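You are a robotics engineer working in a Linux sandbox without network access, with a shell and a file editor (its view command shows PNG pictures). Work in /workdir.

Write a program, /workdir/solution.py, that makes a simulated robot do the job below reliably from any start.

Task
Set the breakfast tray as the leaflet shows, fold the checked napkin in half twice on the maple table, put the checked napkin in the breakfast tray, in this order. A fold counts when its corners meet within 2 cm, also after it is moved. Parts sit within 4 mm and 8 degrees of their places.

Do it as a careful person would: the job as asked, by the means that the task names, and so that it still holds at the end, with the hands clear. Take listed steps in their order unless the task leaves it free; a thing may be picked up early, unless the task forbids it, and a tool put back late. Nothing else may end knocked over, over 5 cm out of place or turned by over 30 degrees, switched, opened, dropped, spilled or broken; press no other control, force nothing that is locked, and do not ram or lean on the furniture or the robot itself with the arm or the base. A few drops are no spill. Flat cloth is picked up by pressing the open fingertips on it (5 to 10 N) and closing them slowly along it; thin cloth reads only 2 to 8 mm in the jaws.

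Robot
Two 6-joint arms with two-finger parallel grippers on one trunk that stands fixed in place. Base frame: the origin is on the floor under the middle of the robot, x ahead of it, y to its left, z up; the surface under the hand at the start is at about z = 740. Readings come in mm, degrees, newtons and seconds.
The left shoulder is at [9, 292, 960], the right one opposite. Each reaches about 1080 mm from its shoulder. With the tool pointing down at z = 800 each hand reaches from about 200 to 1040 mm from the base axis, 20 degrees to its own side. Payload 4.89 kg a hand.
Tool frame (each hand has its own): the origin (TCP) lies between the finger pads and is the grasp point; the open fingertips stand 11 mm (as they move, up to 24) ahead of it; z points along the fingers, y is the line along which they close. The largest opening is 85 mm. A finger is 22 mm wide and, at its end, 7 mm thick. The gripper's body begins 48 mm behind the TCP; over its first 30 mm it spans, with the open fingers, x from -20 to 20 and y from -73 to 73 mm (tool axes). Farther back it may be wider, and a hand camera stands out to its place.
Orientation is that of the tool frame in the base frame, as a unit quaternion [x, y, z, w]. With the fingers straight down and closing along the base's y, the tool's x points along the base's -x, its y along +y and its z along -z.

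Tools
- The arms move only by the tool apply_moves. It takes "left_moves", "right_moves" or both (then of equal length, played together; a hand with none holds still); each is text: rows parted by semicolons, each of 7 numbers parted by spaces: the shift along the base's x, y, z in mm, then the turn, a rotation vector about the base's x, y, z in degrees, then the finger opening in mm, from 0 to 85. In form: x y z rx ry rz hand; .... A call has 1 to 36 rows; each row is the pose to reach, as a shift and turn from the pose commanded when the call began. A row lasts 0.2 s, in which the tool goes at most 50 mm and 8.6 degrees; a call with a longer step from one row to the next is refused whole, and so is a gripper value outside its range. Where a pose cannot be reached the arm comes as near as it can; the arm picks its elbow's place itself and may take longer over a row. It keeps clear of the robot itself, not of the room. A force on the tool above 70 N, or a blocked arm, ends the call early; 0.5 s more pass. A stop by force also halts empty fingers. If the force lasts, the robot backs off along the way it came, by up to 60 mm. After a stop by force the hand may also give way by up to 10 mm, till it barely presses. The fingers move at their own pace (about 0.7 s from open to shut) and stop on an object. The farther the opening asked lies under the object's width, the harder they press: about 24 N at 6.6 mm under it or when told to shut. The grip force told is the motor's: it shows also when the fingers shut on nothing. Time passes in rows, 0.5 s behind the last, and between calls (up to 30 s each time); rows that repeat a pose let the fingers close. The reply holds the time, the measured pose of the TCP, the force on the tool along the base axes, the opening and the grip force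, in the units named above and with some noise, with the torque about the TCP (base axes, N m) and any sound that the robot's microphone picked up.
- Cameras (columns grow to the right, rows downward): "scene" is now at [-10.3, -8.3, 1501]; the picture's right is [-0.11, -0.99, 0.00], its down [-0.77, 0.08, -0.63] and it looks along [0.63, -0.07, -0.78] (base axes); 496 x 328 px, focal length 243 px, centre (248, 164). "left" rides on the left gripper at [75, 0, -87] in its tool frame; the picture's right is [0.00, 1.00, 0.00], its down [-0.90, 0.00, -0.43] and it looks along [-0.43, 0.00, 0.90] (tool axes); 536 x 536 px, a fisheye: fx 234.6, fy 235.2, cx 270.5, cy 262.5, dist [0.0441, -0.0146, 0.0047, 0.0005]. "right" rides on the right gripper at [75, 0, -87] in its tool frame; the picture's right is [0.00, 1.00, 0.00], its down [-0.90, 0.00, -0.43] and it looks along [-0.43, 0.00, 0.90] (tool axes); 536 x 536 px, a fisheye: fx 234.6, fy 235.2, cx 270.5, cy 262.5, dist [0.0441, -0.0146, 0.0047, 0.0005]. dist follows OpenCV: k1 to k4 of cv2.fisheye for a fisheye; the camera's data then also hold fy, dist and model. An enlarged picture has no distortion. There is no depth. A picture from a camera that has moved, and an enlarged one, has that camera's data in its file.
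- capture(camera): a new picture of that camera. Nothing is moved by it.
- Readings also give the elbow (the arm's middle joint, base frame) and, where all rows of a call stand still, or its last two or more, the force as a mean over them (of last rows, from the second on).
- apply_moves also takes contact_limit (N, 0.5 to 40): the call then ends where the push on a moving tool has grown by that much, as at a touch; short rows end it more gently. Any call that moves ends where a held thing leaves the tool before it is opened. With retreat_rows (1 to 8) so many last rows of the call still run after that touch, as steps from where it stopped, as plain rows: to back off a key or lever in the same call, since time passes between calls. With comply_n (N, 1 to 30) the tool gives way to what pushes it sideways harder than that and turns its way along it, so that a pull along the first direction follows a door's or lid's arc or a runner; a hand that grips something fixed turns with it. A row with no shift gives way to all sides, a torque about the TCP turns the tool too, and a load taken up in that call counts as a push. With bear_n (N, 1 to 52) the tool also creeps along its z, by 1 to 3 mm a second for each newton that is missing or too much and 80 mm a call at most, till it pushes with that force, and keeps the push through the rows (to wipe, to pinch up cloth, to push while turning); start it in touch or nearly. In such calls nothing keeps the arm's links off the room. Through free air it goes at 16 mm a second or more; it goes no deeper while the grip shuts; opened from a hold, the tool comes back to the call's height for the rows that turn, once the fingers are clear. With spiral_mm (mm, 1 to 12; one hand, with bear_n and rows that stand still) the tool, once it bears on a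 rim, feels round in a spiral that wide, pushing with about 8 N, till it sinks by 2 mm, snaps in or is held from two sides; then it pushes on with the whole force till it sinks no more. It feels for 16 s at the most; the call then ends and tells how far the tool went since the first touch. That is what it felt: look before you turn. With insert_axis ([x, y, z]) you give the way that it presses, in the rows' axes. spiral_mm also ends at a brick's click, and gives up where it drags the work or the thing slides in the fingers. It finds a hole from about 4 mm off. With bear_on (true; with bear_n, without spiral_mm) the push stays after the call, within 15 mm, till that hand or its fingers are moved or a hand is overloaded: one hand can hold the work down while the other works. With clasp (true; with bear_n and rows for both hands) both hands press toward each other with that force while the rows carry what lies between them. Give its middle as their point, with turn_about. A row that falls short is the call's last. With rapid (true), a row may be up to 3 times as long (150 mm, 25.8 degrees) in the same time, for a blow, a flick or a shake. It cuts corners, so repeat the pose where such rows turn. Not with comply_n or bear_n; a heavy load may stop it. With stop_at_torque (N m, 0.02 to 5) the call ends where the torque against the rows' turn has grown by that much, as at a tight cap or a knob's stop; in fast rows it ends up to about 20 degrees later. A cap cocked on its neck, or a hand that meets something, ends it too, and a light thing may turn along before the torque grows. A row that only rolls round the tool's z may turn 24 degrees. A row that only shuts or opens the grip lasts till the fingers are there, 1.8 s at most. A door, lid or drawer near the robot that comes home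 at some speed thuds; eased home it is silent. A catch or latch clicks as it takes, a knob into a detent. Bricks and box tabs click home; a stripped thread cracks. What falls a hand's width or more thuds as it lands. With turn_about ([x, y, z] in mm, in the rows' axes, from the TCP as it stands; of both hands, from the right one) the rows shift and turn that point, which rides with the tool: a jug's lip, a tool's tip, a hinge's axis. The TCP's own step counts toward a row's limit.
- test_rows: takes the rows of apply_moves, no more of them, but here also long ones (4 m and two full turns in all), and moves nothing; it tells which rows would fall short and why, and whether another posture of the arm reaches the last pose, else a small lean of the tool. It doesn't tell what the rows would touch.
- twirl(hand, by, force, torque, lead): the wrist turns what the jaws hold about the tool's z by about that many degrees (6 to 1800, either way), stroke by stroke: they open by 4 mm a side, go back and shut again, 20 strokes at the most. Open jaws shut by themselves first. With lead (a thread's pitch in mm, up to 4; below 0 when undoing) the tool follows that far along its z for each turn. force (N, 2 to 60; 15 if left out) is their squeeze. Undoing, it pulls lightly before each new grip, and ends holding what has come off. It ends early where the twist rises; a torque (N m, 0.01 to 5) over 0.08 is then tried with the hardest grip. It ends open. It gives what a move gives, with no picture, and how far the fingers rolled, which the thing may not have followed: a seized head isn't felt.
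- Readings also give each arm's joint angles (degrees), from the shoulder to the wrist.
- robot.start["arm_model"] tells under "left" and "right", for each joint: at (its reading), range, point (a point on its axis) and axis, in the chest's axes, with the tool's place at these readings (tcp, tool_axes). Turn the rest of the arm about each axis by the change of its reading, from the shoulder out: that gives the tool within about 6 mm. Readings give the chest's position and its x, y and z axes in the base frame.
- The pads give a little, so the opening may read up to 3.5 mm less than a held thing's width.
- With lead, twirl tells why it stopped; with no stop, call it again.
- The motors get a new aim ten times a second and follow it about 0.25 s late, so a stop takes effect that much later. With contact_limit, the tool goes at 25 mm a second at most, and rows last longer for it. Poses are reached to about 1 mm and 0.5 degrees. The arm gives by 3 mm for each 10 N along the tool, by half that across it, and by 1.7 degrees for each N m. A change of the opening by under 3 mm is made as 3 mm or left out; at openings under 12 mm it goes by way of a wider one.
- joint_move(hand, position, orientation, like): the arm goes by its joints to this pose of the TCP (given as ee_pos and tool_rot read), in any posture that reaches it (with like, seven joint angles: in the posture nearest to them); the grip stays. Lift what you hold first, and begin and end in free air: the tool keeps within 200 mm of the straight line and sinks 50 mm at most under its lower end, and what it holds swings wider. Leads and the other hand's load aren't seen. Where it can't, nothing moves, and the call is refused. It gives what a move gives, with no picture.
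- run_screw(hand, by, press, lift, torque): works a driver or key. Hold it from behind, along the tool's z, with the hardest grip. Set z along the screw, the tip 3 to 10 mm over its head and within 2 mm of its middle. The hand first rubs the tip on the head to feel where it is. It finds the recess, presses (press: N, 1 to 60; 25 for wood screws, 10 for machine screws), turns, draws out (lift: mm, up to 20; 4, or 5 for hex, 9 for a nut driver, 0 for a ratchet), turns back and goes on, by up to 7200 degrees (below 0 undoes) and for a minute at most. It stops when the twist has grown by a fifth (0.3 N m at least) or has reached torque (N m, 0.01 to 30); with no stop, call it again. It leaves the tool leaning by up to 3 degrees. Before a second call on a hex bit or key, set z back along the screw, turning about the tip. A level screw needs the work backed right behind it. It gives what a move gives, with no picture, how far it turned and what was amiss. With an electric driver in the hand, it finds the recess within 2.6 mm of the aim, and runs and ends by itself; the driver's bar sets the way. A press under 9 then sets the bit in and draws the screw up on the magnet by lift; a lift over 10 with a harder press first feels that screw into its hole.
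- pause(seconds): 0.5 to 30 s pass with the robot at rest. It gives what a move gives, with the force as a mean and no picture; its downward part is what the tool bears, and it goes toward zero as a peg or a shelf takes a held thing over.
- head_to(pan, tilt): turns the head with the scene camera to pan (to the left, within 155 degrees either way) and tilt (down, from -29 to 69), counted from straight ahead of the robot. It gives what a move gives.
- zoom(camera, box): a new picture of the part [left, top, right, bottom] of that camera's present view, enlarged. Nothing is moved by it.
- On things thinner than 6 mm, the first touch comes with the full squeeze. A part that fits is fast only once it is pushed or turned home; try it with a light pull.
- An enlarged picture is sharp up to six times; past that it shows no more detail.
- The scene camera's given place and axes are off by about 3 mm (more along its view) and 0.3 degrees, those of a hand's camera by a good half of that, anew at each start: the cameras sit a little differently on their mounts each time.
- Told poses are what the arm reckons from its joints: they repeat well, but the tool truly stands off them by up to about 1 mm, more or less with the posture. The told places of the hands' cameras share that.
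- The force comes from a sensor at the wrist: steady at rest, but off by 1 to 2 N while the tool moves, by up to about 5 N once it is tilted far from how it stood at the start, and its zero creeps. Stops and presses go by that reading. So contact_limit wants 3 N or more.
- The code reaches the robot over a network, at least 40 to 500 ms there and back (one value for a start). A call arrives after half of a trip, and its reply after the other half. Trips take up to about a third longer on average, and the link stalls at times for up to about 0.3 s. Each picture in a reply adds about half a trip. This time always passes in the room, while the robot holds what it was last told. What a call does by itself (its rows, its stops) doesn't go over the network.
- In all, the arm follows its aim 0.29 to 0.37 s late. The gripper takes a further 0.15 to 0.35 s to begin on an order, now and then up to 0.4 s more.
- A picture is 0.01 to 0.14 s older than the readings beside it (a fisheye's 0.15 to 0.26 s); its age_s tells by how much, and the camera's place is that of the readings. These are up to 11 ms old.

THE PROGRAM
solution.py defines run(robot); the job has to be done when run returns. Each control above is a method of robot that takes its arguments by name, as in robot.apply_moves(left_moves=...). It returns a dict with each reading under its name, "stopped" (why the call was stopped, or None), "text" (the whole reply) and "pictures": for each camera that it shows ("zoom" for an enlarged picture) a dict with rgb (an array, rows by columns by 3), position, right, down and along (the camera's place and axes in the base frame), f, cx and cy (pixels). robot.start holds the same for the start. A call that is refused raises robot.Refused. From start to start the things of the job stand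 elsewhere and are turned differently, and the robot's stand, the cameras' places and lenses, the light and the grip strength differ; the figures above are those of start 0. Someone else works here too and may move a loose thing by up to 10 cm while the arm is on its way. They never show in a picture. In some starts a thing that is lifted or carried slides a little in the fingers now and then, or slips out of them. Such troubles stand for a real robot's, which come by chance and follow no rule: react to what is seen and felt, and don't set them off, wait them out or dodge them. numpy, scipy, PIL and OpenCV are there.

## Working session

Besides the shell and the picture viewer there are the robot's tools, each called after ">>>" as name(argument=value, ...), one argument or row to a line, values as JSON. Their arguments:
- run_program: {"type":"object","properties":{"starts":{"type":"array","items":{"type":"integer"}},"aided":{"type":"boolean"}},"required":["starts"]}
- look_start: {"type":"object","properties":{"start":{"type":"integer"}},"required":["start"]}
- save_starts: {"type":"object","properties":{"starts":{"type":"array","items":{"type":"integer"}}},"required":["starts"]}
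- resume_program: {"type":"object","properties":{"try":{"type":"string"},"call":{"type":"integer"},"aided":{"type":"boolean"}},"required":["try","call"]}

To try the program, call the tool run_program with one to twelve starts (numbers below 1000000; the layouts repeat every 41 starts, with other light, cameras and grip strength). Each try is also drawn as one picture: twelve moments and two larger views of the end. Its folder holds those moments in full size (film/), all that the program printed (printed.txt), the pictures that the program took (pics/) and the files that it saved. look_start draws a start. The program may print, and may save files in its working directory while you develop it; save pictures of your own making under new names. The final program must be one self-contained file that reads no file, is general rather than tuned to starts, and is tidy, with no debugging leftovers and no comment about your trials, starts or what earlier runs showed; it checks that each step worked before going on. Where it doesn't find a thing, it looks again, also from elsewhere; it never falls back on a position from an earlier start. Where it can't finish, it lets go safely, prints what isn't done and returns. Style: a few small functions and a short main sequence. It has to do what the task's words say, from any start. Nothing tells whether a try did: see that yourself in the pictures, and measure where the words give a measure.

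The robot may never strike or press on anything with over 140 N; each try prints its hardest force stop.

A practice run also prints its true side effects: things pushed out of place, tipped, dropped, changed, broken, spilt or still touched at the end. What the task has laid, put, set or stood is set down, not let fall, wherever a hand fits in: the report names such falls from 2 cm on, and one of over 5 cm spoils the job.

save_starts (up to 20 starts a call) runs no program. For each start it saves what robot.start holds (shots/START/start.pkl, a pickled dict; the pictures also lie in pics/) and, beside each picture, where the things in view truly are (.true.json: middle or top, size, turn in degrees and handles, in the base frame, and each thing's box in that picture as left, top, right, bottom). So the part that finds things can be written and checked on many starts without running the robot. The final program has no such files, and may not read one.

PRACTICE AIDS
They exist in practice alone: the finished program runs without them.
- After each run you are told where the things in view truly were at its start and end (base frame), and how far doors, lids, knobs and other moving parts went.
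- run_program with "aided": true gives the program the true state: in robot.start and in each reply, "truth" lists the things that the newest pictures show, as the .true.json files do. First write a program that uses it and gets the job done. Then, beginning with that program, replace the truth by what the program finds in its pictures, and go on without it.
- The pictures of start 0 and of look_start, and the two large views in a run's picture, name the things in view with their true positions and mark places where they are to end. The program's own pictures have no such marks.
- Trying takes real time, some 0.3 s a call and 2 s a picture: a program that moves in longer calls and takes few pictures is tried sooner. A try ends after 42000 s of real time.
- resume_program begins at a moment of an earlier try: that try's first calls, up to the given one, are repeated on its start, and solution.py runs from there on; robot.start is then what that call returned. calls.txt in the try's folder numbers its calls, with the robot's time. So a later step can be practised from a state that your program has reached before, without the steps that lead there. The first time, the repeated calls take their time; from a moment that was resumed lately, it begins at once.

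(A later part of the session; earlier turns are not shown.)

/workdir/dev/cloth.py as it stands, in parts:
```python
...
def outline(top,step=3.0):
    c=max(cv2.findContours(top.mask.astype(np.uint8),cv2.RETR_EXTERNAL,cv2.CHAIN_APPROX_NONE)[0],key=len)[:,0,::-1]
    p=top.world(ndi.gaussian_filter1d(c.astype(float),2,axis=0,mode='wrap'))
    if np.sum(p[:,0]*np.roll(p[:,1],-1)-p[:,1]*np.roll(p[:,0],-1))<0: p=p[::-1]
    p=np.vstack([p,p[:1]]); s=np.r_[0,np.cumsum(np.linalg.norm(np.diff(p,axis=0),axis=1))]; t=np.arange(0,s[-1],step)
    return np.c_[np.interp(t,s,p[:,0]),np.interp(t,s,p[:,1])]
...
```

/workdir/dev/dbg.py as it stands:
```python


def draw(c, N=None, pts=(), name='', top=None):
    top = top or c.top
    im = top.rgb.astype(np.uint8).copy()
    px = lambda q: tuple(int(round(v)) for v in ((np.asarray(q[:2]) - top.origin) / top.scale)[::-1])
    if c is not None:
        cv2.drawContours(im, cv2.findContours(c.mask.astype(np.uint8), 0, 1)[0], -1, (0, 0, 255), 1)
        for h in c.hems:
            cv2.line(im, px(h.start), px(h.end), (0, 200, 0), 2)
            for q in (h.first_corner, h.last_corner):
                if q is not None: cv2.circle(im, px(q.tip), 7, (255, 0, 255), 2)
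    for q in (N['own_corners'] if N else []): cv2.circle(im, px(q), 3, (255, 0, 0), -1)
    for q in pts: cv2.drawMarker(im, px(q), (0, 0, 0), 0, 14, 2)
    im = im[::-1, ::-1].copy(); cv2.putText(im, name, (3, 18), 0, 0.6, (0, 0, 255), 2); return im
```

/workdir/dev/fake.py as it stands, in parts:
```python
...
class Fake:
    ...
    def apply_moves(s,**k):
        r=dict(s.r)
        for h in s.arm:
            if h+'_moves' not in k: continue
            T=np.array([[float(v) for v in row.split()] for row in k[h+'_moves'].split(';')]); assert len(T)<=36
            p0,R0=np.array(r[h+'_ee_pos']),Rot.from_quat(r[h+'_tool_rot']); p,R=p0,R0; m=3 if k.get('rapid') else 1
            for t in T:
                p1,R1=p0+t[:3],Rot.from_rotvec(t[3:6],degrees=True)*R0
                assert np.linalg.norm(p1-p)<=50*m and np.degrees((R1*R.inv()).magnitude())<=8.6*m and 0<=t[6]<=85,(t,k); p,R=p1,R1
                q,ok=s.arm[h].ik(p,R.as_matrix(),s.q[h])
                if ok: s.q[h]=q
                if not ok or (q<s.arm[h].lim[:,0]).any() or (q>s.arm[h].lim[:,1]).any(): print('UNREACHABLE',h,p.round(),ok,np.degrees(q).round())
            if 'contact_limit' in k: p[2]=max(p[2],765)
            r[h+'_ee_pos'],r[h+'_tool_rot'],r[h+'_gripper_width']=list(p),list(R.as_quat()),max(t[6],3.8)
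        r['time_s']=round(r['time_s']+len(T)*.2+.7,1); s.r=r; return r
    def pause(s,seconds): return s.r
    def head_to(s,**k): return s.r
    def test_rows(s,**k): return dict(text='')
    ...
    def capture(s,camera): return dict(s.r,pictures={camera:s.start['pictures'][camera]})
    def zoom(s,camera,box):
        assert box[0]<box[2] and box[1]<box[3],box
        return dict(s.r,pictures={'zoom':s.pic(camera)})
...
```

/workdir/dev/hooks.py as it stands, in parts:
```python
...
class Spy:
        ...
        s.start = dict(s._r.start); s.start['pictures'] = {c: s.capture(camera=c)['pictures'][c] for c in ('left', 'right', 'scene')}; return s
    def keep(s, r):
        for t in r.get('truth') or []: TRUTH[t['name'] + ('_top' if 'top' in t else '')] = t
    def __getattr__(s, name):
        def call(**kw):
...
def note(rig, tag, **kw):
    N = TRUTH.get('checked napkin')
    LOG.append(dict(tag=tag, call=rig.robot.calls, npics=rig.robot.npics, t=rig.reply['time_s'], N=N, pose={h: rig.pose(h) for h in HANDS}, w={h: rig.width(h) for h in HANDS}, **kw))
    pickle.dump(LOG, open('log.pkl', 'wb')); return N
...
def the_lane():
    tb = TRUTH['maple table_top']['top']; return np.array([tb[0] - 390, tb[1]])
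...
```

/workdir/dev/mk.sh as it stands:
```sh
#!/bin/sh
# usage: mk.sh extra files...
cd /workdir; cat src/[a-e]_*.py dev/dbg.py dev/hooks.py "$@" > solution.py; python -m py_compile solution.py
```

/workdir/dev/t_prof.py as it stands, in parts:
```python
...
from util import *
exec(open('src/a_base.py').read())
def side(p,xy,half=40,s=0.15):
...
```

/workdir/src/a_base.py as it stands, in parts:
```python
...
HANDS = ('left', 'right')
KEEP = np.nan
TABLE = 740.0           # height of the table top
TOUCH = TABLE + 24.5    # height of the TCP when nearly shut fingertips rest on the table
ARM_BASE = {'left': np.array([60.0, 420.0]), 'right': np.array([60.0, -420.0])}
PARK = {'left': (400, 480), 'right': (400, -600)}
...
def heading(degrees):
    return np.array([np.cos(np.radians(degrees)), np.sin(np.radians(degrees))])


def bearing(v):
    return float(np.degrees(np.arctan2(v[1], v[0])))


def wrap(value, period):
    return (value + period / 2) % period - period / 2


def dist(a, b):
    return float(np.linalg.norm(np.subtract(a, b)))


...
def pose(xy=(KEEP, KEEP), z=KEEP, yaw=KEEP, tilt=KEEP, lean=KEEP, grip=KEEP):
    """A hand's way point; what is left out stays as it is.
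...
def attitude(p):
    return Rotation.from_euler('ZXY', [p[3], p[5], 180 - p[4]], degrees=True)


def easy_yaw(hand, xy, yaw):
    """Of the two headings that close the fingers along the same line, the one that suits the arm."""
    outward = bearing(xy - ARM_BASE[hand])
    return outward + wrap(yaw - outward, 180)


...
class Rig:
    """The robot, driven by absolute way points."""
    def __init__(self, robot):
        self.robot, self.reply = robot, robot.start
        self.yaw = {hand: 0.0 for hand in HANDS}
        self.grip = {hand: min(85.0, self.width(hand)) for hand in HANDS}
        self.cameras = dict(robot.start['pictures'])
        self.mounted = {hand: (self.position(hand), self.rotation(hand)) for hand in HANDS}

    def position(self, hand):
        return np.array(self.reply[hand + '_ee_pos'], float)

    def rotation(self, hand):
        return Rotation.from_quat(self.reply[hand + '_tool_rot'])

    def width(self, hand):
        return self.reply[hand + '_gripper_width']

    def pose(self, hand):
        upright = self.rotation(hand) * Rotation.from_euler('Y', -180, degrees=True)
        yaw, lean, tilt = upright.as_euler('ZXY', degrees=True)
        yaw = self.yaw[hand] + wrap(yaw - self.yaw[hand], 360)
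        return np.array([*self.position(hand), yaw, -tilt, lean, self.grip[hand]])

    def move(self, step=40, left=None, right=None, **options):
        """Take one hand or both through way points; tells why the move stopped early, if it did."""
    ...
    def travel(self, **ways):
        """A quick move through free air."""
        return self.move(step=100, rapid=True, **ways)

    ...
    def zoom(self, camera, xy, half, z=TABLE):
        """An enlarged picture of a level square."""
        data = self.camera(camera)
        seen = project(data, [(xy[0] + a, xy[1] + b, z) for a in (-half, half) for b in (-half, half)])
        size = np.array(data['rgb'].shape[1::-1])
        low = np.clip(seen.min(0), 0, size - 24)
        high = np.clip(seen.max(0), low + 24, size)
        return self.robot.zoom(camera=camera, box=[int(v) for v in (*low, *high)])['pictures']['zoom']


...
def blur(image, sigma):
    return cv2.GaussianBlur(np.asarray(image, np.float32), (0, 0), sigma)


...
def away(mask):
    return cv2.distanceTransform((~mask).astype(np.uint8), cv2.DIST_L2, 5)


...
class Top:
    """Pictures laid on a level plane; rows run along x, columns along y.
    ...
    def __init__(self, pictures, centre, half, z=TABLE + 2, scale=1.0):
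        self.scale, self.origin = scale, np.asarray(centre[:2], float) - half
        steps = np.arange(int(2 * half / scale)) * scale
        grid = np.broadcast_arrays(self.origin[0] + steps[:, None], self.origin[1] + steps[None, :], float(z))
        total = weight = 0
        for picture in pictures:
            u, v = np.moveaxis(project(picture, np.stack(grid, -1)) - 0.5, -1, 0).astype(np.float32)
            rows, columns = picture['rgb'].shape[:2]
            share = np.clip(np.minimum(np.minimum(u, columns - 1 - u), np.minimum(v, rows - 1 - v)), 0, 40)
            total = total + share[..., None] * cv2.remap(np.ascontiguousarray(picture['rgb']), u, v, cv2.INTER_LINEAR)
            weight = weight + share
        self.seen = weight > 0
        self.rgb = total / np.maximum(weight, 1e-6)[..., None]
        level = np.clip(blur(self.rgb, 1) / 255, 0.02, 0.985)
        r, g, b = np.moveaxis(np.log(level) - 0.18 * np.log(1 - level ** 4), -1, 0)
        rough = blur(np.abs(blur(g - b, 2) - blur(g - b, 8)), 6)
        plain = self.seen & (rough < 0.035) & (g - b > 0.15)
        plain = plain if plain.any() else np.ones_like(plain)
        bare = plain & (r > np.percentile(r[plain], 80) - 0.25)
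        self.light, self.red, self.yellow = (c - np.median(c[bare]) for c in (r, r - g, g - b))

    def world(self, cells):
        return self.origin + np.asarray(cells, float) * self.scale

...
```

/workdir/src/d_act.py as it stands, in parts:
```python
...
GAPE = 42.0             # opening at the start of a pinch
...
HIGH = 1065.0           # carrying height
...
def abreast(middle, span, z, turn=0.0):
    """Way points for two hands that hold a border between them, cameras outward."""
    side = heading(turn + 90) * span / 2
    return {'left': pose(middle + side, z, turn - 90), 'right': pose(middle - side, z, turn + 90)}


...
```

View /workdir/view/a.png

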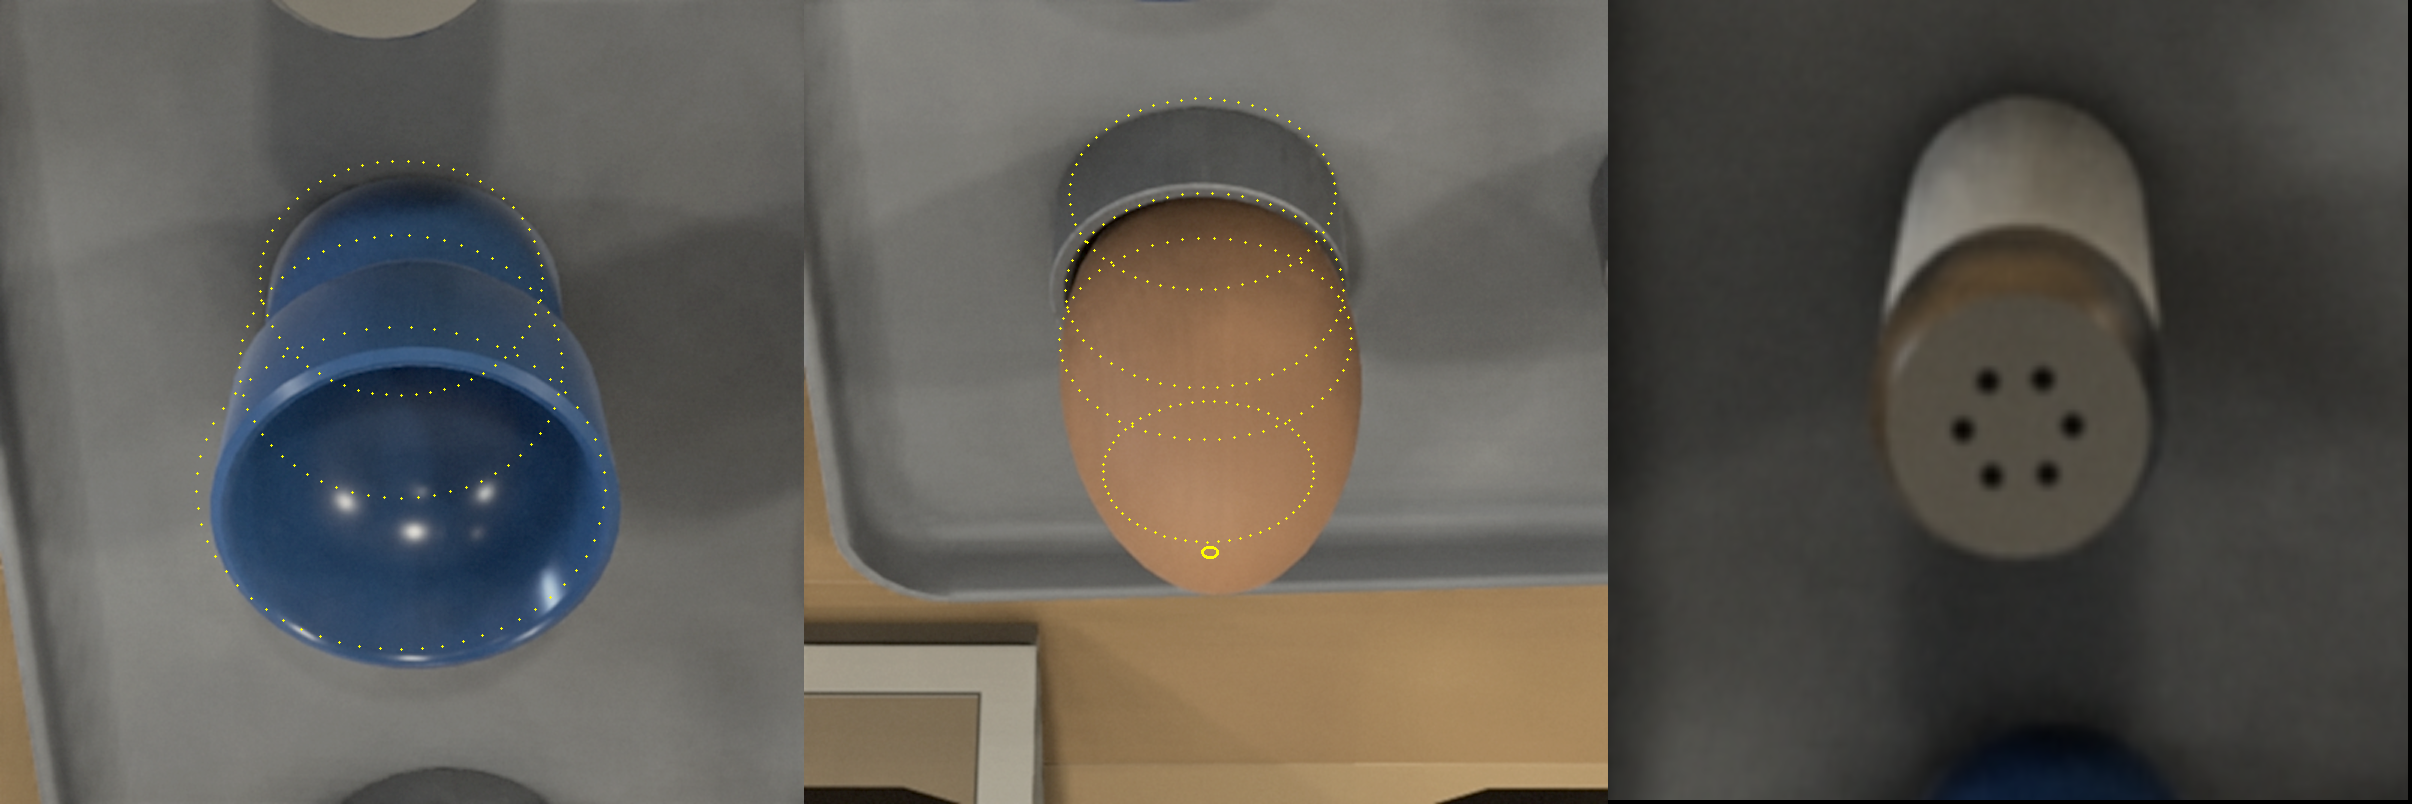

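```bash
cd /workdir; python - <<'E'
s=open('src/a_base.py').read()
s=s.replace("""        self.mounted = {hand: (self.position(hand), self.rotation(hand)) for hand in HANDS}
""","""        self.mounted = {hand: (self.position(hand), self.rotation(hand)) for hand in HANDS}
        self.offset = {hand: np.zeros(3) for hand in HANDS}
""")
s=s.replace("""        return self.robot.zoom(camera=camera, box=[int(v) for v in (*low, *high)])['pictures']['zoom']
""","""        picture = dict(self.robot.zoom(camera=camera, box=[int(v) for v in (*low, *high)])['pictures']['zoom'])
        if camera in HANDS:
            picture['position'] = picture['position'] + self.rotation(camera).apply(self.offset[camera])
        return picture

    def tiles(self, camera, xy, half, z=TABLE):
        \"\"\"The same in four quarters, for more detail.\"\"\"
        steps = (-half / 2, half / 2)
        return [self.zoom(camera, (xy[0] + a, xy[1] + b), half / 2 + 12, z) for a in steps for b in steps]
""")
s=s.replace("""        self.scale, self.origin = scale, np.asarray(centre[:2], float) - half
""","""        self.z, self.scale, self.origin = z, scale, np.asarray(centre[:2], float) - half
        self.eye = np.asarray(pictures[0]['position'])
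""")
s=s.replace("""def easy_yaw(""","""def aim(point, back, yaw, tilt, grip=KEEP):
    \"\"\"The way point from which the fingers point at a place, `back` mm away.\"\"\"
    way = pose(point[:2], point[2], yaw, tilt, 0, grip)
    way[:3] -= attitude(way).apply([0, 0, back])
    return way


def easy_yaw(""")
open('src/a_base.py','w').write(s)
E
cat > src/b_tray.py <<'E'


# ---------------------------------------------------------------- seeing the tray and its parts

FLOOR = TABLE + 4.5     # floor of either tray
BLOCK = TABLE + 17      # top of the block with the holes
HOLES = ((-88.3, 21), (-22.1, 21), (40.3, 16), (97.3, 16))    # place along the row, radius
ROW = 122.0             # distance of the row from the tray's middle
LOOK = 150.0            # distance from which the fingers point at what the hand's camera measures


@dataclass
class Tray:
    centre: np.ndarray
    yaw: float

    def at(self, along, across):
        return self.centre + along * heading(self.yaw) + across * heading(self.yaw + 90)

    def hole(self, k):
        return self.at(HOLES[k][0], ROW)


@dataclass
class Kind:
    """A round part. It is gripped `waist` above its foot, `ahead` in front of the TCP."""
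    name: str
    profile: tuple      # heights and radii of what shows
    width: float
    waist: float
    ahead: float

    @property
    def height(self):
        return self.profile[-1][0]


CUP = Kind('egg cup', ((0, 19.5), (21, 19.5), (22, 22), (43.5, 24.5)), 49, 43, 0)
EGG = Kind('egg', ((18, 19.5), (25, 20.5), (34, 19.6), (42, 17), (49, 13), (54, 7.3), (56, 1)), 40, 24, 17)
SALT = Kind('salt shaker', ((0, 14.5), (56.5, 14.5)), 30, 44, 0)
PEPPER = Kind('pepper shaker', SALT.profile, 30, 44, 0)
EGG_SEAT = 22.0         # height of an egg's foot above that of its cup


def cells(top, radius):
    steps = np.arange(-int(radius / top.scale), int(radius / top.scale) + 1) * top.scale
    return np.dstack(np.meshgrid(steps, steps, indexing='ij'))


def contrast(image, depth, band):
    """How much higher an image is just inside a shape than just outside; `depth` is 0 on its outline."""
    weight = depth * np.exp(-(depth / band) ** 2 / 2)
    weight /= np.where(weight > 0, weight[weight > 0].sum(), -weight[weight < 0].sum())
    return cv2.filter2D(np.asarray(image, np.float32), -1, weight.astype(np.float32))


def silhouette(top, profile, foot):
    heights = np.linspace(profile[0][0], profile[-1][0], 20)
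    sizes = (top.eye[2] - top.z) / (top.eye[2] - foot[2] - heights)
    grid = cells(top, 65)
    return np.max([radius * size - np.linalg.norm(grid - (foot[:2] - top.eye[:2]) * (size - 1), axis=-1)
                   for radius, size in zip(np.interp(heights, *np.transpose(profile)), sizes)], 0)


def dot_rings(top):
    """Responds to the six holes in a shaker's cap."""
    level = np.log(blur(top.rgb[..., 1], 0.4 / top.scale) + 8)
    disc = cv2.getStructuringElement(cv2.MORPH_ELLIPSE, (2 * int(2.5 / top.scale) + 1,) * 2)
    dots, grid = cv2.morphologyEx(level, cv2.MORPH_BLACKHAT, disc), cells(top, 9)
    ring = np.exp(-(np.linalg.norm(grid, axis=-1) - 5.5) ** 2 + 6j * np.arctan2(grid[..., 1], grid[..., 0]))
    return np.hypot(*(cv2.filter2D(dots, -1, wave / np.abs(ring).sum()) for wave in (ring.real, ring.imag)))


def peak(top, score, centre, radius):
    """Place and value of a score's highest point near a centre."""
    near = np.linalg.norm(top.world(np.moveaxis(np.indices(score.shape), 0, -1)) - centre[:2], axis=-1) < radius
    score = cv2.resize(np.asarray(score, np.float32), None, fx=3, fy=3, interpolation=cv2.INTER_CUBIC)
    score[~(near & top.seen).repeat(3, 0).repeat(3, 1)] = -9
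    return top.world((np.array(np.unravel_index(score.argmax(), score.shape)) - 1) / 3), float(score.max())


def see_part(pictures, kind, foot, radius, scale=0.5):
    """Where an upright part stands near `foot`, and how clearly it shows."""
    top = Top(pictures, foot, radius + 55, foot[2] + (kind.waist if kind in (CUP, EGG) else kind.height), scale)
    if kind in (CUP, EGG):
        tint = -top.red - top.yellow if kind is CUP else top.red
        score = contrast(tint, silhouette(top, kind.profile, foot), 3 * scale)
    else:
        score = dot_rings(top)
    return peak(top, score, foot, radius)


def see_hole(pictures, k, xy, radius=14):
    top = Top(pictures, xy, radius + 30, BLOCK, 0.4)
    return peak(top, contrast(-top.light, HOLES[k][1] - np.linalg.norm(cells(top, 28), axis=-1), 0.8), xy, radius)
E
cat > dev/e6.py <<'E'
from dataclasses import replace
PARTS = {}
def truth_list(rig): return rig.robot.latest
def keep_parts(rig, tag):
    """match truth to known parts; report those that moved"""
    for t in rig.robot.latest:
        if 'centre' not in t: continue
        c = np.array(t['centre']); same = [k for k in PARTS if k[0] == t['name']]
        n = 2 if t['name'] in ('egg cup', 'boiled egg') else 1
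        k = min(same, key=lambda k: dist(PARTS[k]['centre'], c)) if same else None
        if k is None or (len(same) < n and dist(PARTS[k]['centre'], c) > 40): k = (t['name'], len(same))
        elif dist(PARTS[k]['centre'], c) > 4 and t['name'] != HELD[0]: print(f'\n   MOVED {k} {PARTS[k]["centre"]} -> {t["centre"]} tilt {t.get("tilt")} at {tag} t={rig.reply["time_s"]}', end='')
        PARTS[k] = t
HELD = [None]
def snap(rig, camera, xy, half, z, tag, **kw):
    p = rig.zoom(camera, xy, half, z); note(rig, tag, truth=rig.robot.latest, offset=rig.offset['right'].copy(), **kw); keep_parts(rig, tag); return p
def near_truth(rig, name, xy):
    c = [t for t in rig.robot.latest if t['name'] == name and 'centre' in t]
    return min(c, key=lambda t: dist(t['centre'][:2], xy[:2])) if c else None
def look(rig, point, yaw, tilt, tag, grip=KEEP, move=True, **kw):
    if move: rig.travel(right=aim(point, LOOK, yaw, tilt, grip))
    rig.robot.pause(seconds=0.5)
    return snap(rig, 'right', point, 60, point[2], tag, point=np.array(point), **kw)
def true_tray():
    t = PARTS[('breakfast tray', 0)]; return Tray(np.array(t['centre'][:2]), t['yaw'])
def rows_for(rig, h, ways):
    return '; '.join(' '.join(f'{v:.1f}' for v in (*(p[:3] - rig.position(h)), *(attitude(p) * rig.rotation(h).inv()).as_rotvec(degrees=True), 40)) for p in ways)
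def transfer(rig, kind, name, start, k, stock):
    tray = true_tray(); snap(rig, 'scene', stock, 125, 790, 'stock')
    foot = np.array([*start[:2], FLOOR]); base = ARM_BASE['right']
    for attempt in range(3):
        yaw = bearing(foot[:2] - base); tilt = float(np.clip((max(dist(foot[:2], base), dist(tray.hole(k), base) + 10) - 875) / 4.6, 0, 33))
        p = look(rig, foot + (0, 0, kind.waist), yaw, tilt, 'part', kind.width + 24, kind=kind.name)
        t = near_truth(rig, name, foot)
        if t and dist(t['centre'][:2], foot[:2]) < 20: break
        if t: foot[:2] = t['centre'][:2]
    xy, s = see_part([p], kind, foot, 25); err = xy - t['centre'][:2]
    print(f'\n{kind.name[:6]:6} t={rig.reply["time_s"]:.0f} tilt {tilt:.0f} see {err.round(1)} {s:.2f}', end='')
    foot[:2] = xy if np.linalg.norm(err) < 4 else t['centre'][:2]
    waist = foot + (0, 0, kind.waist)
    rig.move(step=45, right=aim(waist, kind.ahead + 42, yaw, tilt))
    st = rig.move(contact_limit=6, right=aim(waist, kind.ahead, yaw, tilt))
    if st: print(' APPROACH', st, end='')
    rig.move(right=pose(grip=kind.width - 7)); print(' w', rig.width('right'), rig.reply['right_grip_force'], end='')
    HELD[0] = name; snap(rig, 'right', waist, 60, waist[2], 'gripped', kind=kind.name)
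    out = bearing(tray.hole(k) - base); row = out + wrap(tray.yaw - out, 180); yaw2 = float(np.clip(out, row - 45, row + 45))
    rim = BLOCK if kind is not EGG else FLOOR + CUP.height
    point = np.array([*tray.hole(k), rim])
    hover = aim(point, LOOK, yaw2, tilt); via = hover.copy(); via[:2] -= 120 * heading(out)
    st = rig.move(step=45, right=[aim(waist + (0, 0, 25), kind.ahead, yaw, tilt), aim(waist, 120, yaw, tilt), via, hover])
    if st: print(' CARRY', st, end='')
    p = look(rig, point, yaw2, tilt, 'hole', move=False, k=k, kind=kind.name)
    tcp = rig.position('right'); snap(rig, 'right', tcp, 45, tcp[2] - 10, 'held', kind=kind.name)
    t = near_truth(rig, name, tcp); expect = tcp + rig.rotation('right').apply([0, 0, kind.ahead]) + (0, 0, kind.height / 2 - kind.waist)
    print(' held', t and (np.array(t['centre']) - expect).round(), t and t['tilt'], rig.width('right'), end='')
    if rig.width('right') < kind.width - 6: print(' LOST', end=''); rig.zoom('scene', (700, -150), 450); note(rig, 'lost', truth=rig.robot.latest); print(rig.robot.latest); return
    if kind is EGG:
        xy, s = see_part([p], CUP, np.array([*point[:2], FLOOR]), 14); t = near_truth(rig, 'egg cup', point); ref = np.array(t['centre'][:2])
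    else:
        xy, s = see_hole([p], k, point[:2]); ref = true_tray().hole(k)
    print(f' | hole {(xy - ref).round(1)} {s:.2f}', end='')
    if dist(xy, ref) > 4.5: xy = ref
    seat = np.array([*xy, FLOOR + kind.waist + (EGG_SEAT if kind is EGG else 0)])
    at = lambda dz: aim(seat + (0, 0, dz), kind.ahead, yaw2, tilt)
    st = rig.move(step=45, right=[at(60), at(28)])
    if st: print(' DOWN', st, end='')
    st = rig.move(contact_limit=4, right=at(-8)); high = rig.position('right')[2] - at(0)[2]
    print(f' high {high:.1f} {bool(st)}', np.round(rig.reply['right_ft_force']), end='')
    if high > 5 and kind is not EGG:
        rig.move(right=[pose(), pose()], bear_n=8, spiral_mm=5, insert_axis=[0, 0, -1]); print(' SPIRAL', rig.reply['stopped'], (rig.position('right') - at(0)[:3]).round(1), end='')
    snap(rig, 'right', seat, 60, seat[2], 'seated', kind=kind.name); t = near_truth(rig, name, seat); print(' seated', t['centre'][2], t['tilt'], end='')
    rig.move(right=pose(grip=kind.width + 10)); rig.move(step=40, right=aim(seat, LOOK, yaw2, tilt))
    look(rig, seat, yaw2, tilt, 'result', move=False, kind=kind.name, k=k); HELD[0] = None
    t = near_truth(rig, name, seat); print(' | result', (np.array(t['centre']) - [*xy, 0]).round(1), t['tilt'], end='')
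    rig.travel(right=via)
def run(robot):
    global EGG
    rig = Rig(Spy(robot)); seed = int(abs(rig.position('left')[0] * 10)); keep_parts(rig, 'start')
    EGG = replace(EGG, ahead=(19, 17, 14)[seed % 3]); print('egg ahead', EGG.ahead, end='')
    rig.travel(**{h: pose(PARK[h], HIGH, 0, 0, 0, 85) for h in HANDS})
    robot.head_to(pan=-10, tilt=50); rig.capture('scene'); note(rig, 'scene', truth=rig.robot.latest); keep_parts(rig, 'parked')
    for x in (530, 930):
        for y in (-580, -180, 220): snap(rig, 'scene', (x, y), 215, TABLE, 'survey')
    tray, base = true_tray(), ARM_BASE['right']
    k = min(range(4), key=lambda k: dist(tray.hole(k), base)); point = np.array([*tray.hole(k), BLOCK]); out = bearing(point[:2] - base); seen, turns = [], []
    for turn in (-60, 60):
        p = look(rig, point + (0, 0, 0), out + turn, 0, 'calib', k=k); seen.append(see_hole([p], k, point[:2])[0]); turns.append(rig.rotation('right').as_matrix()[:2, :2])
    rig.offset['right'][:2] = np.linalg.solve(turns[0] - turns[1], seen[1] - seen[0]); print(' offset', rig.offset['right'].round(1), end='')
    rig.travel(right=pose(np.minimum(tray.at(0, ROW), (780, 0)), 980, 0, 0, 0)); rig.robot.pause(seconds=0.5); snap(rig, 'right', tray.at(0, ROW), 140, BLOCK, 'row')
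    order = lambda name: sorted((t['centre'] for k, t in PARTS.items() if k[0] == name), key=lambda c: dist(c[:2], base))
    stock = np.mean(order('egg cup'), 0)[:2]
    first = 1 if abs(wrap(tray.yaw - bearing(tray.hole(0) - base), 360)) < 90 else 0
    for kind, name, ks in ((CUP, 'egg cup', (first, 1 - first)), (EGG, 'boiled egg', (first, 1 - first)), (SALT, 'small salt shaker', (2,)), (PEPPER, 'small pepper shaker', (3,))):
        for start, k in zip(order(name), ks): transfer(rig, kind, name, start, k, stock)
    rig.travel(right=pose(np.minimum(tray.centre, (780, 0)), 1000, 0, 0, 0, 85)); rig.robot.pause(seconds=0.5); snap(rig, 'right', tray.centre, 200, BLOCK, 'done')
    rig.travel(right=pose(PARK['right'], HIGH, 0, 0, 0)); snap(rig, 'scene', tray.centre, 230, BLOCK, 'done_scene')
    lane = the_lane(); print('\nt', rig.reply['time_s'], 'real', round(time.time() - T0))
    for turn in (90, -90):
        steps = [abreast(lane + (118, -118 * np.sign(turn)), s, z, turn) for s, z in ((400, 950), (117, 900), (117, 765))]
        r = robot.test_rows(**{h + '_moves': rows_for(rig, h, [s[h] for s in steps]) for h in HANDS}); print(turn, r['text'][:330] if seed % 4 == 0 or 'short' in r['text'] else r['text'][:60], [k for k in r if k not in rig.reply] if seed % 4 == 0 else '')
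    v = seed % 6; hands = HANDS if seed % 2 else ('right',)
    spot = abreast(lane + (60, 0), 200, 900); rig.travel(**{h: [spot[h], pose(z=TOUCH + 20, grip=GAPE)] for h in hands})
    for v in range(6):
        rig.move(**{h: pose(z=TOUCH + 6, grip=GAPE) for h in hands}); rig.move(contact_limit=4, **{h: pose(z=TOUCH - 12) for h in hands}); t0 = rig.reply['time_s']; ways = {}
        for h in hands:
            p = rig.pose(h); G = [GAPE] * 2 + list(np.linspace(GAPE, 0, 9)); ways[h] = []
            for i, g in enumerate(G if v < 5 else [0]):
                d = np.zeros(7); w = i % 2 == 0
                if v == 0: d[3] = 0.6 * w
                if v == 1: d[0] = 0.6 * w
                if v == 2: d[2] = -0.2 * (i + 1)
                if v == 3: d[2] = 1.1 * w
                if v == 4: d[3] = 1.5 * w
                q = p + d; q[6] = g; ways[h].append(q)
        rig.move(bear_n=7, **ways); print(len(hands), 'v', v, round(rig.reply['time_s'] - t0, 1), rig.width('right'), rig.reply['right_ft_force'][2], end=' | ')
        rig.move(**{h: pose(z=TOUCH + 15) for h in hands})
    rig.travel(**{h: pose(z=900) for h in hands})
E
python - <<'E'
s=open('/workdir/dev/hooks.py').read()
s=s.replace("""    def keep(s, r):
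""","""    def keep(s, r):
        if r.get('pictures') and r.get('truth') is not None: s.latest = r['truth']
""")
open('/workdir/dev/hooks.py','w').write(s)
E
sh dev/mk.sh dev/e6.py; sed -i 's/s.r=dict(s.start); s.r\[.stopped.\]=None/s.r=dict(s.start); s.r["stopped"]=None; s.r["right_ft_force"]=[0,0,0]/' dev/fake.py; python dev/fake.py 0
```

```text
egg ahead 19 offset [0. 0. 0.]
egg cu t=10 tilt 0 see [ 5.2 -1.8] 0.01 w 42.0 0.0 held [   8.  373. -120.] 0 42.0 LOST[{'name': 'breakfast tray', 'centre': [704.0, -436.0, 751.0], 'size': [250.0, 330.0, 22.0], 'yaw': -14.0, 'tilt': 0, 'foot_top_z': [740.0, 762.0], 'box': [287, 115, 371, 165]}, {'name': 'egg cup', 'centre': [717.0, 141.0, 766.0], 'size': [49.0, 49.0, 44.0], 'yaw': -87.0, 'tilt': 0, 'foot_top_z': [744.0, 788.0], 'box': [184, 136, 197, 151]}, {'name': 'boiled egg', 'centre': [826.0, 148.0, 772.0], 'size': [42.0, 40.0, 56.0], 'yaw': -87.0, 'tilt': 3, 'foot_top_z': [743.0, 801.0], 'box': [185, 120, 195, 131]}, {'name': 'egg cup', 'centre': [720.0, 61.0, 766.0], 'size': [49.0, 49.0, 44.0], 'yaw': -87.0, 'tilt': 0, 'foot_top_z': [744.0, 788.0], 'box': [204, 134, 216, 149]}, {'name': 'boiled egg', 'centre': [830.0, 68.0, 772.0], 'size': [42.0, 40.0, 56.0], 'yaw': -87.0, 'tilt': 3, 'foot_top_z': [743.0, 801.0], 'box': [204, 118, 213, 129]}, {'name': 'small salt shaker', 'centre': [635.0, 58.0, 772.0], 'size': [30.0, 30.0, 57.0], 'yaw': -87.0, 'tilt': 0, 'foot_top_z': [744.0, 801.0], 'box': [207, 149, 216, 163]}, {'name': 'small pepper shaker', 'centre': [632.0, 137.0, 772.0], 'size': [30.0, 30.0, 57.0], 'yaw': -87.0, 'tilt': 0, 'foot_top_z': [744.0, 801.0], 'box': [186, 151, 196, 166]}, {'name': 'checked napkin', 'centre': [800.0, -199.0, 763.0], 'corners': [[756.0, -267.0, 741.0], [856.0, -261.0, 741.0], [850.0, -143.0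, 749.0], [730.0, -129.0, 750.0]], 'top_z': 806.0, 'own_corners': [[357.0, 40.0, 741], [357.0, -220.0, 741], [362.0, -220.0, 745], [362.0, 40.0, 745]], 'lies_open': 0.2, 'box': [252, 113, 285, 140]}, {'name': 'maple table', 'top': [722.0, -90.0, 740.0], 'size': [1280.0, 780.0], 'yaw': -90.0}, {'name': 'breakfast tray', 'top': [694.0, -474.0, 745.0], 'size': [236.0, 238.0], 'yaw': -14.0}, {'name': 'grey side tray', 'centre': [737.0, 142.0, 749.0], 'size': [280.0, 330.0, 18.0], 'yaw': -87.0, 'tilt': 0, 'foot_top_z': [740.0, 758.0], 'box': [155, 115, 228, 179]}]

egg cu t=19 tilt 0 see [ 13.2 -15.2] 0.00 w 42.0 0.0 held [  72.  357. -120.] 0 42.0 LOST[{'name': 'breakfast tray', 'centre': [704.0, -436.0, 751.0], 'size': [250.0, 330.0, 22.0], 'yaw': -14.0, 'tilt': 0, 'foot_top_z': [740.0, 762.0], 'box': [287, 115, 371, 165]}, {'name': 'egg cup', 'centre': [717.0, 141.0, 766.0], 'size': [49.0, 49.0, 44.0], 'yaw': -87.0, 'tilt': 0, 'foot_top_z': [744.0, 788.0], 'box': [184, 136, 197, 151]}, {'name': 'boiled egg', 'centre': [826.0, 148.0, 772.0], 'size': [42.0, 40.0, 56.0], 'yaw': -87.0, 'tilt': 3, 'foot_top_z': [743.0, 801.0], 'box': [185, 120, 195, 131]}, {'name': 'egg cup', 'centre': [720.0, 61.0, 766.0], 'size': [49.0, 49.0, 44.0], 'yaw': -87.0, 'tilt': 0, 'foot_top_z': [744.0, 788.0], 'box': [204, 134, 216, 149]}, {'name': 'boiled egg', 'centre': [830.0, 68.0, 772.0], 'size': [42.0, 40.0, 56.0], 'yaw': -87.0, 'tilt': 3, 'foot_top_z': [743.0, 801.0], 'box': [204, 118, 213, 129]}, {'name': 'small salt shaker', 'centre': [635.0, 58.0, 772.0], 'size': [30.0, 30.0, 57.0], 'yaw': -87.0, 'tilt': 0, 'foot_top_z': [744.0, 801.0], 'box': [207, 149, 216, 163]}, {'name': 'small pepper shaker', 'centre': [632.0, 137.0, 772.0], 'size': [30.0, 30.0, 57.0], 'yaw': -87.0, 'tilt': 0, 'foot_top_z':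 [744.0, 801.0], 'box': [186, 151, 196, 166]}, {'name': 'checked napkin', 'centre': [800.0, -199.0, 763.0], 'corners': [[756.0, -267.0, 741.0], [856.0, -261.0, 741.0], [850.0, -143.0, 749.0], [730.0, -129.0, 750.0]], 'top_z': 806.0, 'own_corners': [[357.0, 40.0, 741], [357.0, -220.0, 741], [362.0, -220.0, 745], [362.0, 40.0, 745]], 'lies_open': 0.2, 'box': [252, 113, 285, 140]}, {'name': 'maple table', 'top': [722.0, -90.0, 740.0], 'size': [1280.0, 780.0], 'yaw': -90.0}, {'name': 'breakfast tray', 'top': [694.0, -474.0, 745.0], 'size': [236.0, 238.0], 'yaw': -14.0}, {'name': 'grey side tray', 'centre': [737.0, 142.0, 749.0], 'size': [280.0, 330.0, 18.0], 'yaw': -87.0, 'tilt': 0, 'foot_top_z': [740.0, 758.0], 'box': [155, 115, 228, 179]}]

egg    t=28 tilt 8 see [-23.3   0.8] 0.00 w 33.0 0.0 held [ 136.  383. -150.] 3 33.0 LOST[{'name': 'breakfast tray', 'centre': [704.0, -436.0, 751.0], 'size': [250.0, 330.0, 22.0], 'yaw': -14.0, 'tilt': 0, 'foot_top_z': [740.0, 762.0], 'box': [287, 115, 371, 165]}, {'name': 'egg cup', 'centre': [717.0, 141.0, 766.0], 'size': [49.0, 49.0, 44.0], 'yaw': -87.0, 'tilt': 0, 'foot_top_z': [744.0, 788.0], 'box': [184, 136, 197, 151]}, {'name': 'boiled egg', 'centre': [826.0, 148.0, 772.0], 'size': [42.0, 40.0, 56.0], 'yaw': -87.0, 'tilt': 3, 'foot_top_z': [743.0, 801.0], 'box': [185, 120, 195, 131]}, {'name': 'egg cup', 'centre': [720.0, 61.0, 766.0], 'size': [49.0, 49.0, 44.0], 'yaw': -87.0, 'tilt': 0, 'foot_top_z': [744.0, 788.0], 'box': [204, 134, 216, 149]}, {'name': 'boiled egg', 'centre': [830.0, 68.0, 772.0], 'size': [42.0, 40.0, 56.0], 'yaw': -87.0, 'tilt': 3, 'foot_top_z': [743.0, 801.0], 'box': [204, 118, 213, 129]}, {'name': 'small salt shaker', 'centre': [635.0, 58.0, 772.0], 'size': [30.0, 30.0, 57.0], 'yaw': -87.0, 'tilt': 0, 'foot_top_z':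 [744.0, 801.0], 'box': [207, 149, 216, 163]}, {'name': 'small pepper shaker', 'centre': [632.0, 137.0, 772.0], 'size': [30.0, 30.0, 57.0], 'yaw': -87.0, 'tilt': 0, 'foot_top_z': [744.0, 801.0], 'box': [186, 151, 196, 166]}, {'name': 'checked napkin', 'centre': [800.0, -199.0, 763.0], 'corners': [[756.0, -267.0, 741.0], [856.0, -261.0, 741.0], [850.0, -143.0, 749.0], [730.0, -129.0, 750.0]], 'top_z': 806.0, 'own_corners': [[357.0, 40.0, 741], [357.0, -220.0, 741], [362.0, -220.0, 745], [362.0, 40.0, 745]], 'lies_open': 0.2, 'box': [252, 113, 285, 140]}, {'name': 'maple table', 'top': [722.0, -90.0, 740.0], 'size': [1280.0, 780.0], 'yaw': -90.0}, {'name': 'breakfast tray', 'top': [694.0, -474.0, 745.0], 'size': [236.0, 238.0], 'yaw': -14.0}, {'name': 'grey side tray', 'centre': [737.0, 142.0, 749.0], 'size': [280.0, 330.0, 18.0], 'yaw': -87.0, 'tilt': 0, 'foot_top_z': [740.0, 758.0], 'box': [155, 115, 228, 179]}]

egg    t=37 tilt 17 see [  6.3 -22.8] 0.00 w 33.0 0.0 held [ 220.  372. -145.] 3 33.0 LOST[{'name': 'breakfast tray', 'centre': [704.0, -436.0, 751.0], 'size': [250.0, 330.0, 22.0], 'yaw': -14.0, 'tilt': 0, 'foot_top_z': [740.0, 762.0], 'box': [287, 115, 371, 165]}, {'name': 'egg cup', 'centre': [717.0, 141.0, 766.0], 'size': [49.0, 49.0, 44.0], 'yaw': -87.0, 'tilt': 0, 'foot_top_z': [744.0, 788.0], 'box': [184, 136, 197, 151]}, {'name': 'boiled egg', 'centre': [826.0, 148.0, 772.0], 'size': [42.0, 40.0, 56.0], 'yaw': -87.0, 'tilt': 3, 'foot_top_z': [743.0, 801.0], 'box': [185, 120, 195, 131]}, {'name': 'egg cup', 'centre': [720.0, 61.0, 766.0], 'size': [49.0, 49.0, 44.0], 'yaw': -87.0, 'tilt': 0, 'foot_top_z': [744.0, 788.0], 'box': [204, 134, 216, 149]}, {'name': 'boiled egg', 'centre': [830.0, 68.0, 772.0], 'size': [42.0, 40.0, 56.0], 'yaw': -87.0, 'tilt': 3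, 'foot_top_z': [743.0, 801.0], 'box': [204, 118, 213, 129]}, {'name': 'small salt shaker', 'centre': [635.0, 58.0, 772.0], 'size': [30.0, 30.0, 57.0], 'yaw': -87.0, 'tilt': 0, 'foot_top_z': [744.0, 801.0], 'box': [207, 149, 216, 163]}, {'name': 'small pepper shaker', 'centre': [632.0, 137.0, 772.0], 'size': [30.0, 30.0, 57.0], 'yaw': -87.0, 'tilt': 0, 'foot_top_z': [744.0, 801.0], 'box': [186, 151, 196, 166]}, {'name': 'checked napkin', 'centre': [800.0, -199.0, 763.0], 'corners': [[756.0, -267.0, 741.0], [856.0, -261.0, 741.0], [850.0, -143.0, 749.0], [730.0, -129.0, 750.0]], 'top_z': 806.0, 'own_corners': [[357.0, 40.0, 741], [357.0, -220.0, 741], [362.0, -220.0, 745], [362.0, 40.0, 745]], 'lies_open': 0.2, 'box': [252, 113, 285, 140]}, {'name': 'maple table', 'top': [722.0, -90.0, 740.0], 'size': [1280.0, 780.0], 'yaw': -90.0}, {'name': 'breakfast tray', 'top': [694.0, -474.0, 745.0], 'size': [236.0, 238.0], 'yaw': -14.0}, {'name': 'grey side tray', 'centre': [737.0, 142.0, 749.0], 'size': [280.0, 330.0, 18.0], 'yaw': -87.0, 'tilt': 0, 'foot_top_z': [740.0, 758.0], 'box': [155, 115, 228, 179]}]

salt s t=47 tilt 0 see [ 11.3 -17.8] 0.00 w 23.0 0.0 held [-138.  385. -119.] 0 23.0 LOST[{'name': 'breakfast tray', 'centre': [704.0, -436.0, 751.0], 'size': [250.0, 330.0, 22.0], 'yaw': -14.0, 'tilt': 0, 'foot_top_z': [740.0, 762.0], 'box': [287, 115, 371, 165]}, {'name': 'egg cup', 'centre': [717.0, 141.0, 766.0], 'size': [49.0, 49.0, 44.0], 'yaw': -87.0, 'tilt': 0, 'foot_top_z': [744.0, 788.0], 'box': [184, 136, 197, 151]}, {'name': 'boiled egg', 'centre': [826.0, 148.0, 772.0], 'size': [42.0, 40.0, 56.0], 'yaw': -87.0, 'tilt': 3, 'foot_top_z': [743.0, 801.0], 'box': [185, 120, 195, 131]}, {'name': 'egg cup', 'centre': [720.0, 61.0, 766.0], 'size': [49.0, 49.0, 44.0], 'yaw':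 -87.0, 'tilt': 0, 'foot_top_z': [744.0, 788.0], 'box': [204, 134, 216, 149]}, {'name': 'boiled egg', 'centre': [830.0, 68.0, 772.0], 'size': [42.0, 40.0, 56.0], 'yaw': -87.0, 'tilt': 3, 'foot_top_z': [743.0, 801.0], 'box': [204, 118, 213, 129]}, {'name': 'small salt shaker', 'centre': [635.0, 58.0, 772.0], 'size': [30.0, 30.0, 57.0], 'yaw': -87.0, 'tilt': 0, 'foot_top_z': [744.0, 801.0], 'box': [207, 149, 216, 163]}, {'name': 'small pepper shaker', 'centre': [632.0, 137.0, 772.0], 'size': [30.0, 30.0, 57.0], 'yaw': -87.0, 'tilt': 0, 'foot_top_z': [744.0, 801.0], 'box': [186, 151, 196, 166]}, {'name': 'checked napkin', 'centre': [800.0, -199.0, 763.0], 'corners': [[756.0, -267.0, 741.0], [856.0, -261.0, 741.0], [850.0, -143.0, 749.0], [730.0, -129.0, 750.0]], 'top_z': 806.0, 'own_corners': [[357.0, 40.0, 741], [357.0, -220.0, 741], [362.0, -220.0, 745], [362.0, 40.0, 745]], 'lies_open': 0.2, 'box': [252, 113, 285, 140]}, {'name': 'maple table', 'top': [722.0, -90.0, 740.0], 'size': [1280.0, 780.0], 'yaw': -90.0}, {'name': 'breakfast tray', 'top': [694.0, -474.0, 745.0], 'size': [236.0, 238.0], 'yaw': -14.0}, {'name': 'grey side tray', 'centre': [737.0, 142.0, 749.0], 'size': [280.0, 330.0, 18.0], 'yaw': -87.0, 'tilt': 0, 'foot_top_z': [740.0, 758.0], 'box': [155, 115, 228, 179]}]

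pepper t=56 tilt 0 see [0.7 1.7] 0.00 w 23.0 0.0 held [-196.  478. -119.] 0 23.0 LOST[{'name': 'breakfast tray', 'centre': [704.0, -436.0, 751.0], 'size': [250.0, 330.0, 22.0], 'yaw': -14.0, 'tilt': 0, 'foot_top_z': [740.0, 762.0], 'box': [287, 115, 371, 165]}, {'name': 'egg cup', 'centre': [717.0, 141.0, 766.0], 'size': [49.0, 49.0, 44.0], 'yaw': -87.0, 'tilt': 0, 'foot_top_z': [744.0, 788.0], 'box': [184, 136, 197, 151]}, {'name': 'boiled egg', 'centre': [826.0, 148.0, 772.0], 'size': [42.0, 40.0, 56.0], 'yaw': -87.0, 'tilt': 3, 'foot_top_z': [743.0, 801.0], 'box': [185, 120, 195, 131]}, {'name': 'egg cup', 'centre': [720.0, 61.0, 766.0], 'size': [49.0, 49.0, 44.0], 'yaw': -87.0, 'tilt': 0, 'foot_top_z': [744.0, 788.0], 'box': [204, 134, 216, 149]}, {'name': 'boiled egg', 'centre': [830.0, 68.0, 772.0], 'size': [42.0, 40.0, 56.0], 'yaw': -87.0, 'tilt': 3, 'foot_top_z': [743.0, 801.0], 'box': [204, 118, 213, 129]}, {'name': 'small salt shaker', 'centre': [635.0, 58.0, 772.0], 'size': [30.0, 30.0, 57.0], 'yaw': -87.0, 'tilt': 0, 'foot_top_z': [744.0, 801.0], 'box': [207, 149, 216, 163]}, {'name': 'small pepper shaker', 'centre': [632.0, 137.0, 772.0], 'size': [30.0, 30.0, 57.0], 'yaw': -87.0, 'tilt': 0, 'foot_top_z': [744.0, 801.0], 'box': [186, 151, 196, 166]}, {'name': 'checked napkin', 'centre': [800.0, -199.0, 763.0], 'corners': [[756.0, -267.0, 741.0], [856.0, -261.0, 741.0], [850.0, -143.0, 749.0], [730.0, -129.0, 750.0]], 'top_z': 806.0, 'own_corners': [[357.0, 40.0, 741], [357.0, -220.0, 741], [362.0, -220.0, 745], [362.0, 40.0, 745]], 'lies_open': 0.2, 'box': [252, 113, 285, 140]}, {'name': 'maple table', 'top': [722.0, -90.0, 740.0], 'size': [1280.0, 780.0], 'yaw': -90.0}, {'name': 'breakfast tray', 'top': [694.0, -474.0, 745.0], 'size': [236.0, 238.0], 'yaw':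 -14.0}, {'name': 'grey side tray', 'centre': [737.0, 142.0, 749.0], 'size': [280.0, 330.0, 18.0], 'yaw': -87.0, 'tilt': 0, 'foot_top_z': [740.0, 758.0], 'box': [155, 115, 228, 179]}]

t 66.6 real 3Traceback (most recent call last):
  File "/workdir/dev/fake.py", line 53, in <module>
    m.run(f)
    ~~~~~^^^
  File "/workdir/solution.py", line 804, in run
    r = robot.test_rows(**{h + '_moves': rows_for(rig, h, [s[h] for s in steps]) for h in HANDS}); print(turn, r['text'][:330] if seed % 4 == 0 or 'short' in r['text'] else r['text'][:60], [k for k in r if k not in rig.reply] if seed % 4 == 0 else '')
                                         ~~~~~~~~^^^^^^^^^^^^^^^^^^^^^^^^^^^^^^^
  File "/workdir/solution.py", line 731, in rows_for
    return '; '.join(' '.join(f'{v:.1f}' for v in (*(p[:3] - rig.position(h)), *(attitude(p) * rig.rotation(h).inv()).as_rotvec(degrees=True), 40)) for p in ways)
           ~~~~~~~~~^^^^^^^^^^^^^^^^^^^^^^^^^^^^^^^^^^^^^^^^^^^^^^^^^^^^^^^^^^^^^^^^^^^^^^^^^^^^^^^^^^^^^^^^^^^^^^^^^^^^^^^^^^^^^^^^^^^^^^^^^^^^^^^^^^^^^^^^^^^^^^
  File "/workdir/solution.py", line 731, in <genexpr>
    return '; '.join(' '.join(f'{v:.1f}' for v in (*(p[:3] - rig.position(h)), *(attitude(p) * rig.rotation(h).inv()).as_rotvec(degrees=True), 40)) for p in ways)
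                                                                                 ~~~~~~~~~~~~^~~~~~~~~~~~~~~~~~~~~~~
  File "scipy/spatial/transform/_rotation.pyx", line 2692, in scipy.spatial.transform._rotation.Rotation.__mul__
  File "scipy/spatial/transform/_rotation.pyx", line 870, in scipy.spatial.transform._rotation.Rotation.__init__
ValueError: Found zero norm quaternions in `quat`.
```

```bash
cd /workdir; sed -i "s/return {'left': pose(middle + side, z, turn - 90), 'right': pose(middle - side, z, turn + 90)}/return {'left': pose(middle + side, z, turn - 90, 0, 0), 'right': pose(middle - side, z, turn + 90, 0, 0)}/" src/d_act.py
sed -i 's/max(t\[6\],3.8)/t[6]+3.8/' dev/fake.py
python - <<'E'
s=open('/workdir/dev/e6.py').read()
s=s.replace("print(rig.robot.latest); return","print([(t['name'], t['centre'], t.get('tilt')) for t in rig.robot.latest if t['name'] == name]); return")
s=s.replace("        for start, k in zip(order(name), ks): transfer(rig, kind, name, start, k, stock)","""        for start, k in zip(order(name), ks):
            try: transfer(rig, kind, name, start, k, stock)
            except Exception as e:
                import traceback; print(' ERROR', traceback.format_exc()[-300:]); rig.move(right=pose(grip=70)); rig.move(right=pose(z=930))""")
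open('/workdir/dev/e6.py','w').write(s)
E
sh dev/mk.sh dev/e6.py; python dev/fake.py 0 | cut -c1-220; for s in $(seq 1 39); do python dev/fake.py $s 2>&1 | grep -c -E "UNREACH|ERROR|Trace" | tr '\n' ' '; done
```

```text
egg ahead 19 offset [0. 0. 0.]
egg cu t=10 tilt 0 see [ 3.2 -7.8] 0.00 w 45.8 0.0 held [   8.  373. -120.] 0 45.8 | hole [-0.5 -7.2] 0.00 high -8.0 False [0 0 0] seated 766.0 0 | result [  7.9 373.3 766. ] 0
egg cu t=25 tilt 0 see [-13.2  -6.5] 0.00 w 45.8 0.0 held [  72.  357. -120.] 0 45.8 | hole [10.3  3.5] 0.00 high -8.0 False [0 0 0] seated 766.0 0 | result [ 72.2 357.3 766. ] 0
egg    t=40 tilt 8 see [ 6.8 10.8] 0.00 w 36.8 0.0 held [ 136.  383. -150.] 3 36.8 | hole [ -11.6 -361.9] 0.00 high -8.0 False [0 0 0] seated 772.0 3 | result [110.   7. 772.] 3
egg    t=58 tilt 17 see [-18.7   6.8] 0.00 w 36.8 0.0 held [ 220.  372. -145.] 3 36.8 | hole [ -63.5 -350.1] 0.00 high -8.0 False [0 0 0] seated 772.0 3 | result [110.   7. 772.] 3
salt s t=75 tilt 0 see [  2.  -20.2] 0.00 w 26.8 0.0 held [-138.  385. -119.] 0 26.8 | hole [12.   5.3] 0.00 high -8.0 False [0 0 0] seated 772.0 0 | result [-137.6  385.4  772. ] 0
pepper t=90 tilt 0 see [16.5  2.3] 0.00 w 26.8 0.0 held [-196.  478. -119.] 0 26.8 | hole [ 8.5 -8.7] 0.00 high -8.0 False [0 0 0] seated 772.0 0 | result [-195.9  478.2  772. ] 0
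t 106.6 real 3
90  
-90  
2 v 0 2.9 3.8 0 | 2 v 1 2.9 3.8 0 | 2 v 2 2.9 3.8 0 | 2 v 3 2.9 3.8 0 | 2 v 4 2.9 3.8 0 | 2 v 5 0.9 3.8 0 | 
0 0 10 0 0 0 0 0 0 0 0 0 0 0 0 0 0 0 0 0 0 0 0 0 0 0 0 0 0 0 0 0 0 0 0 0 0 0 0 
```

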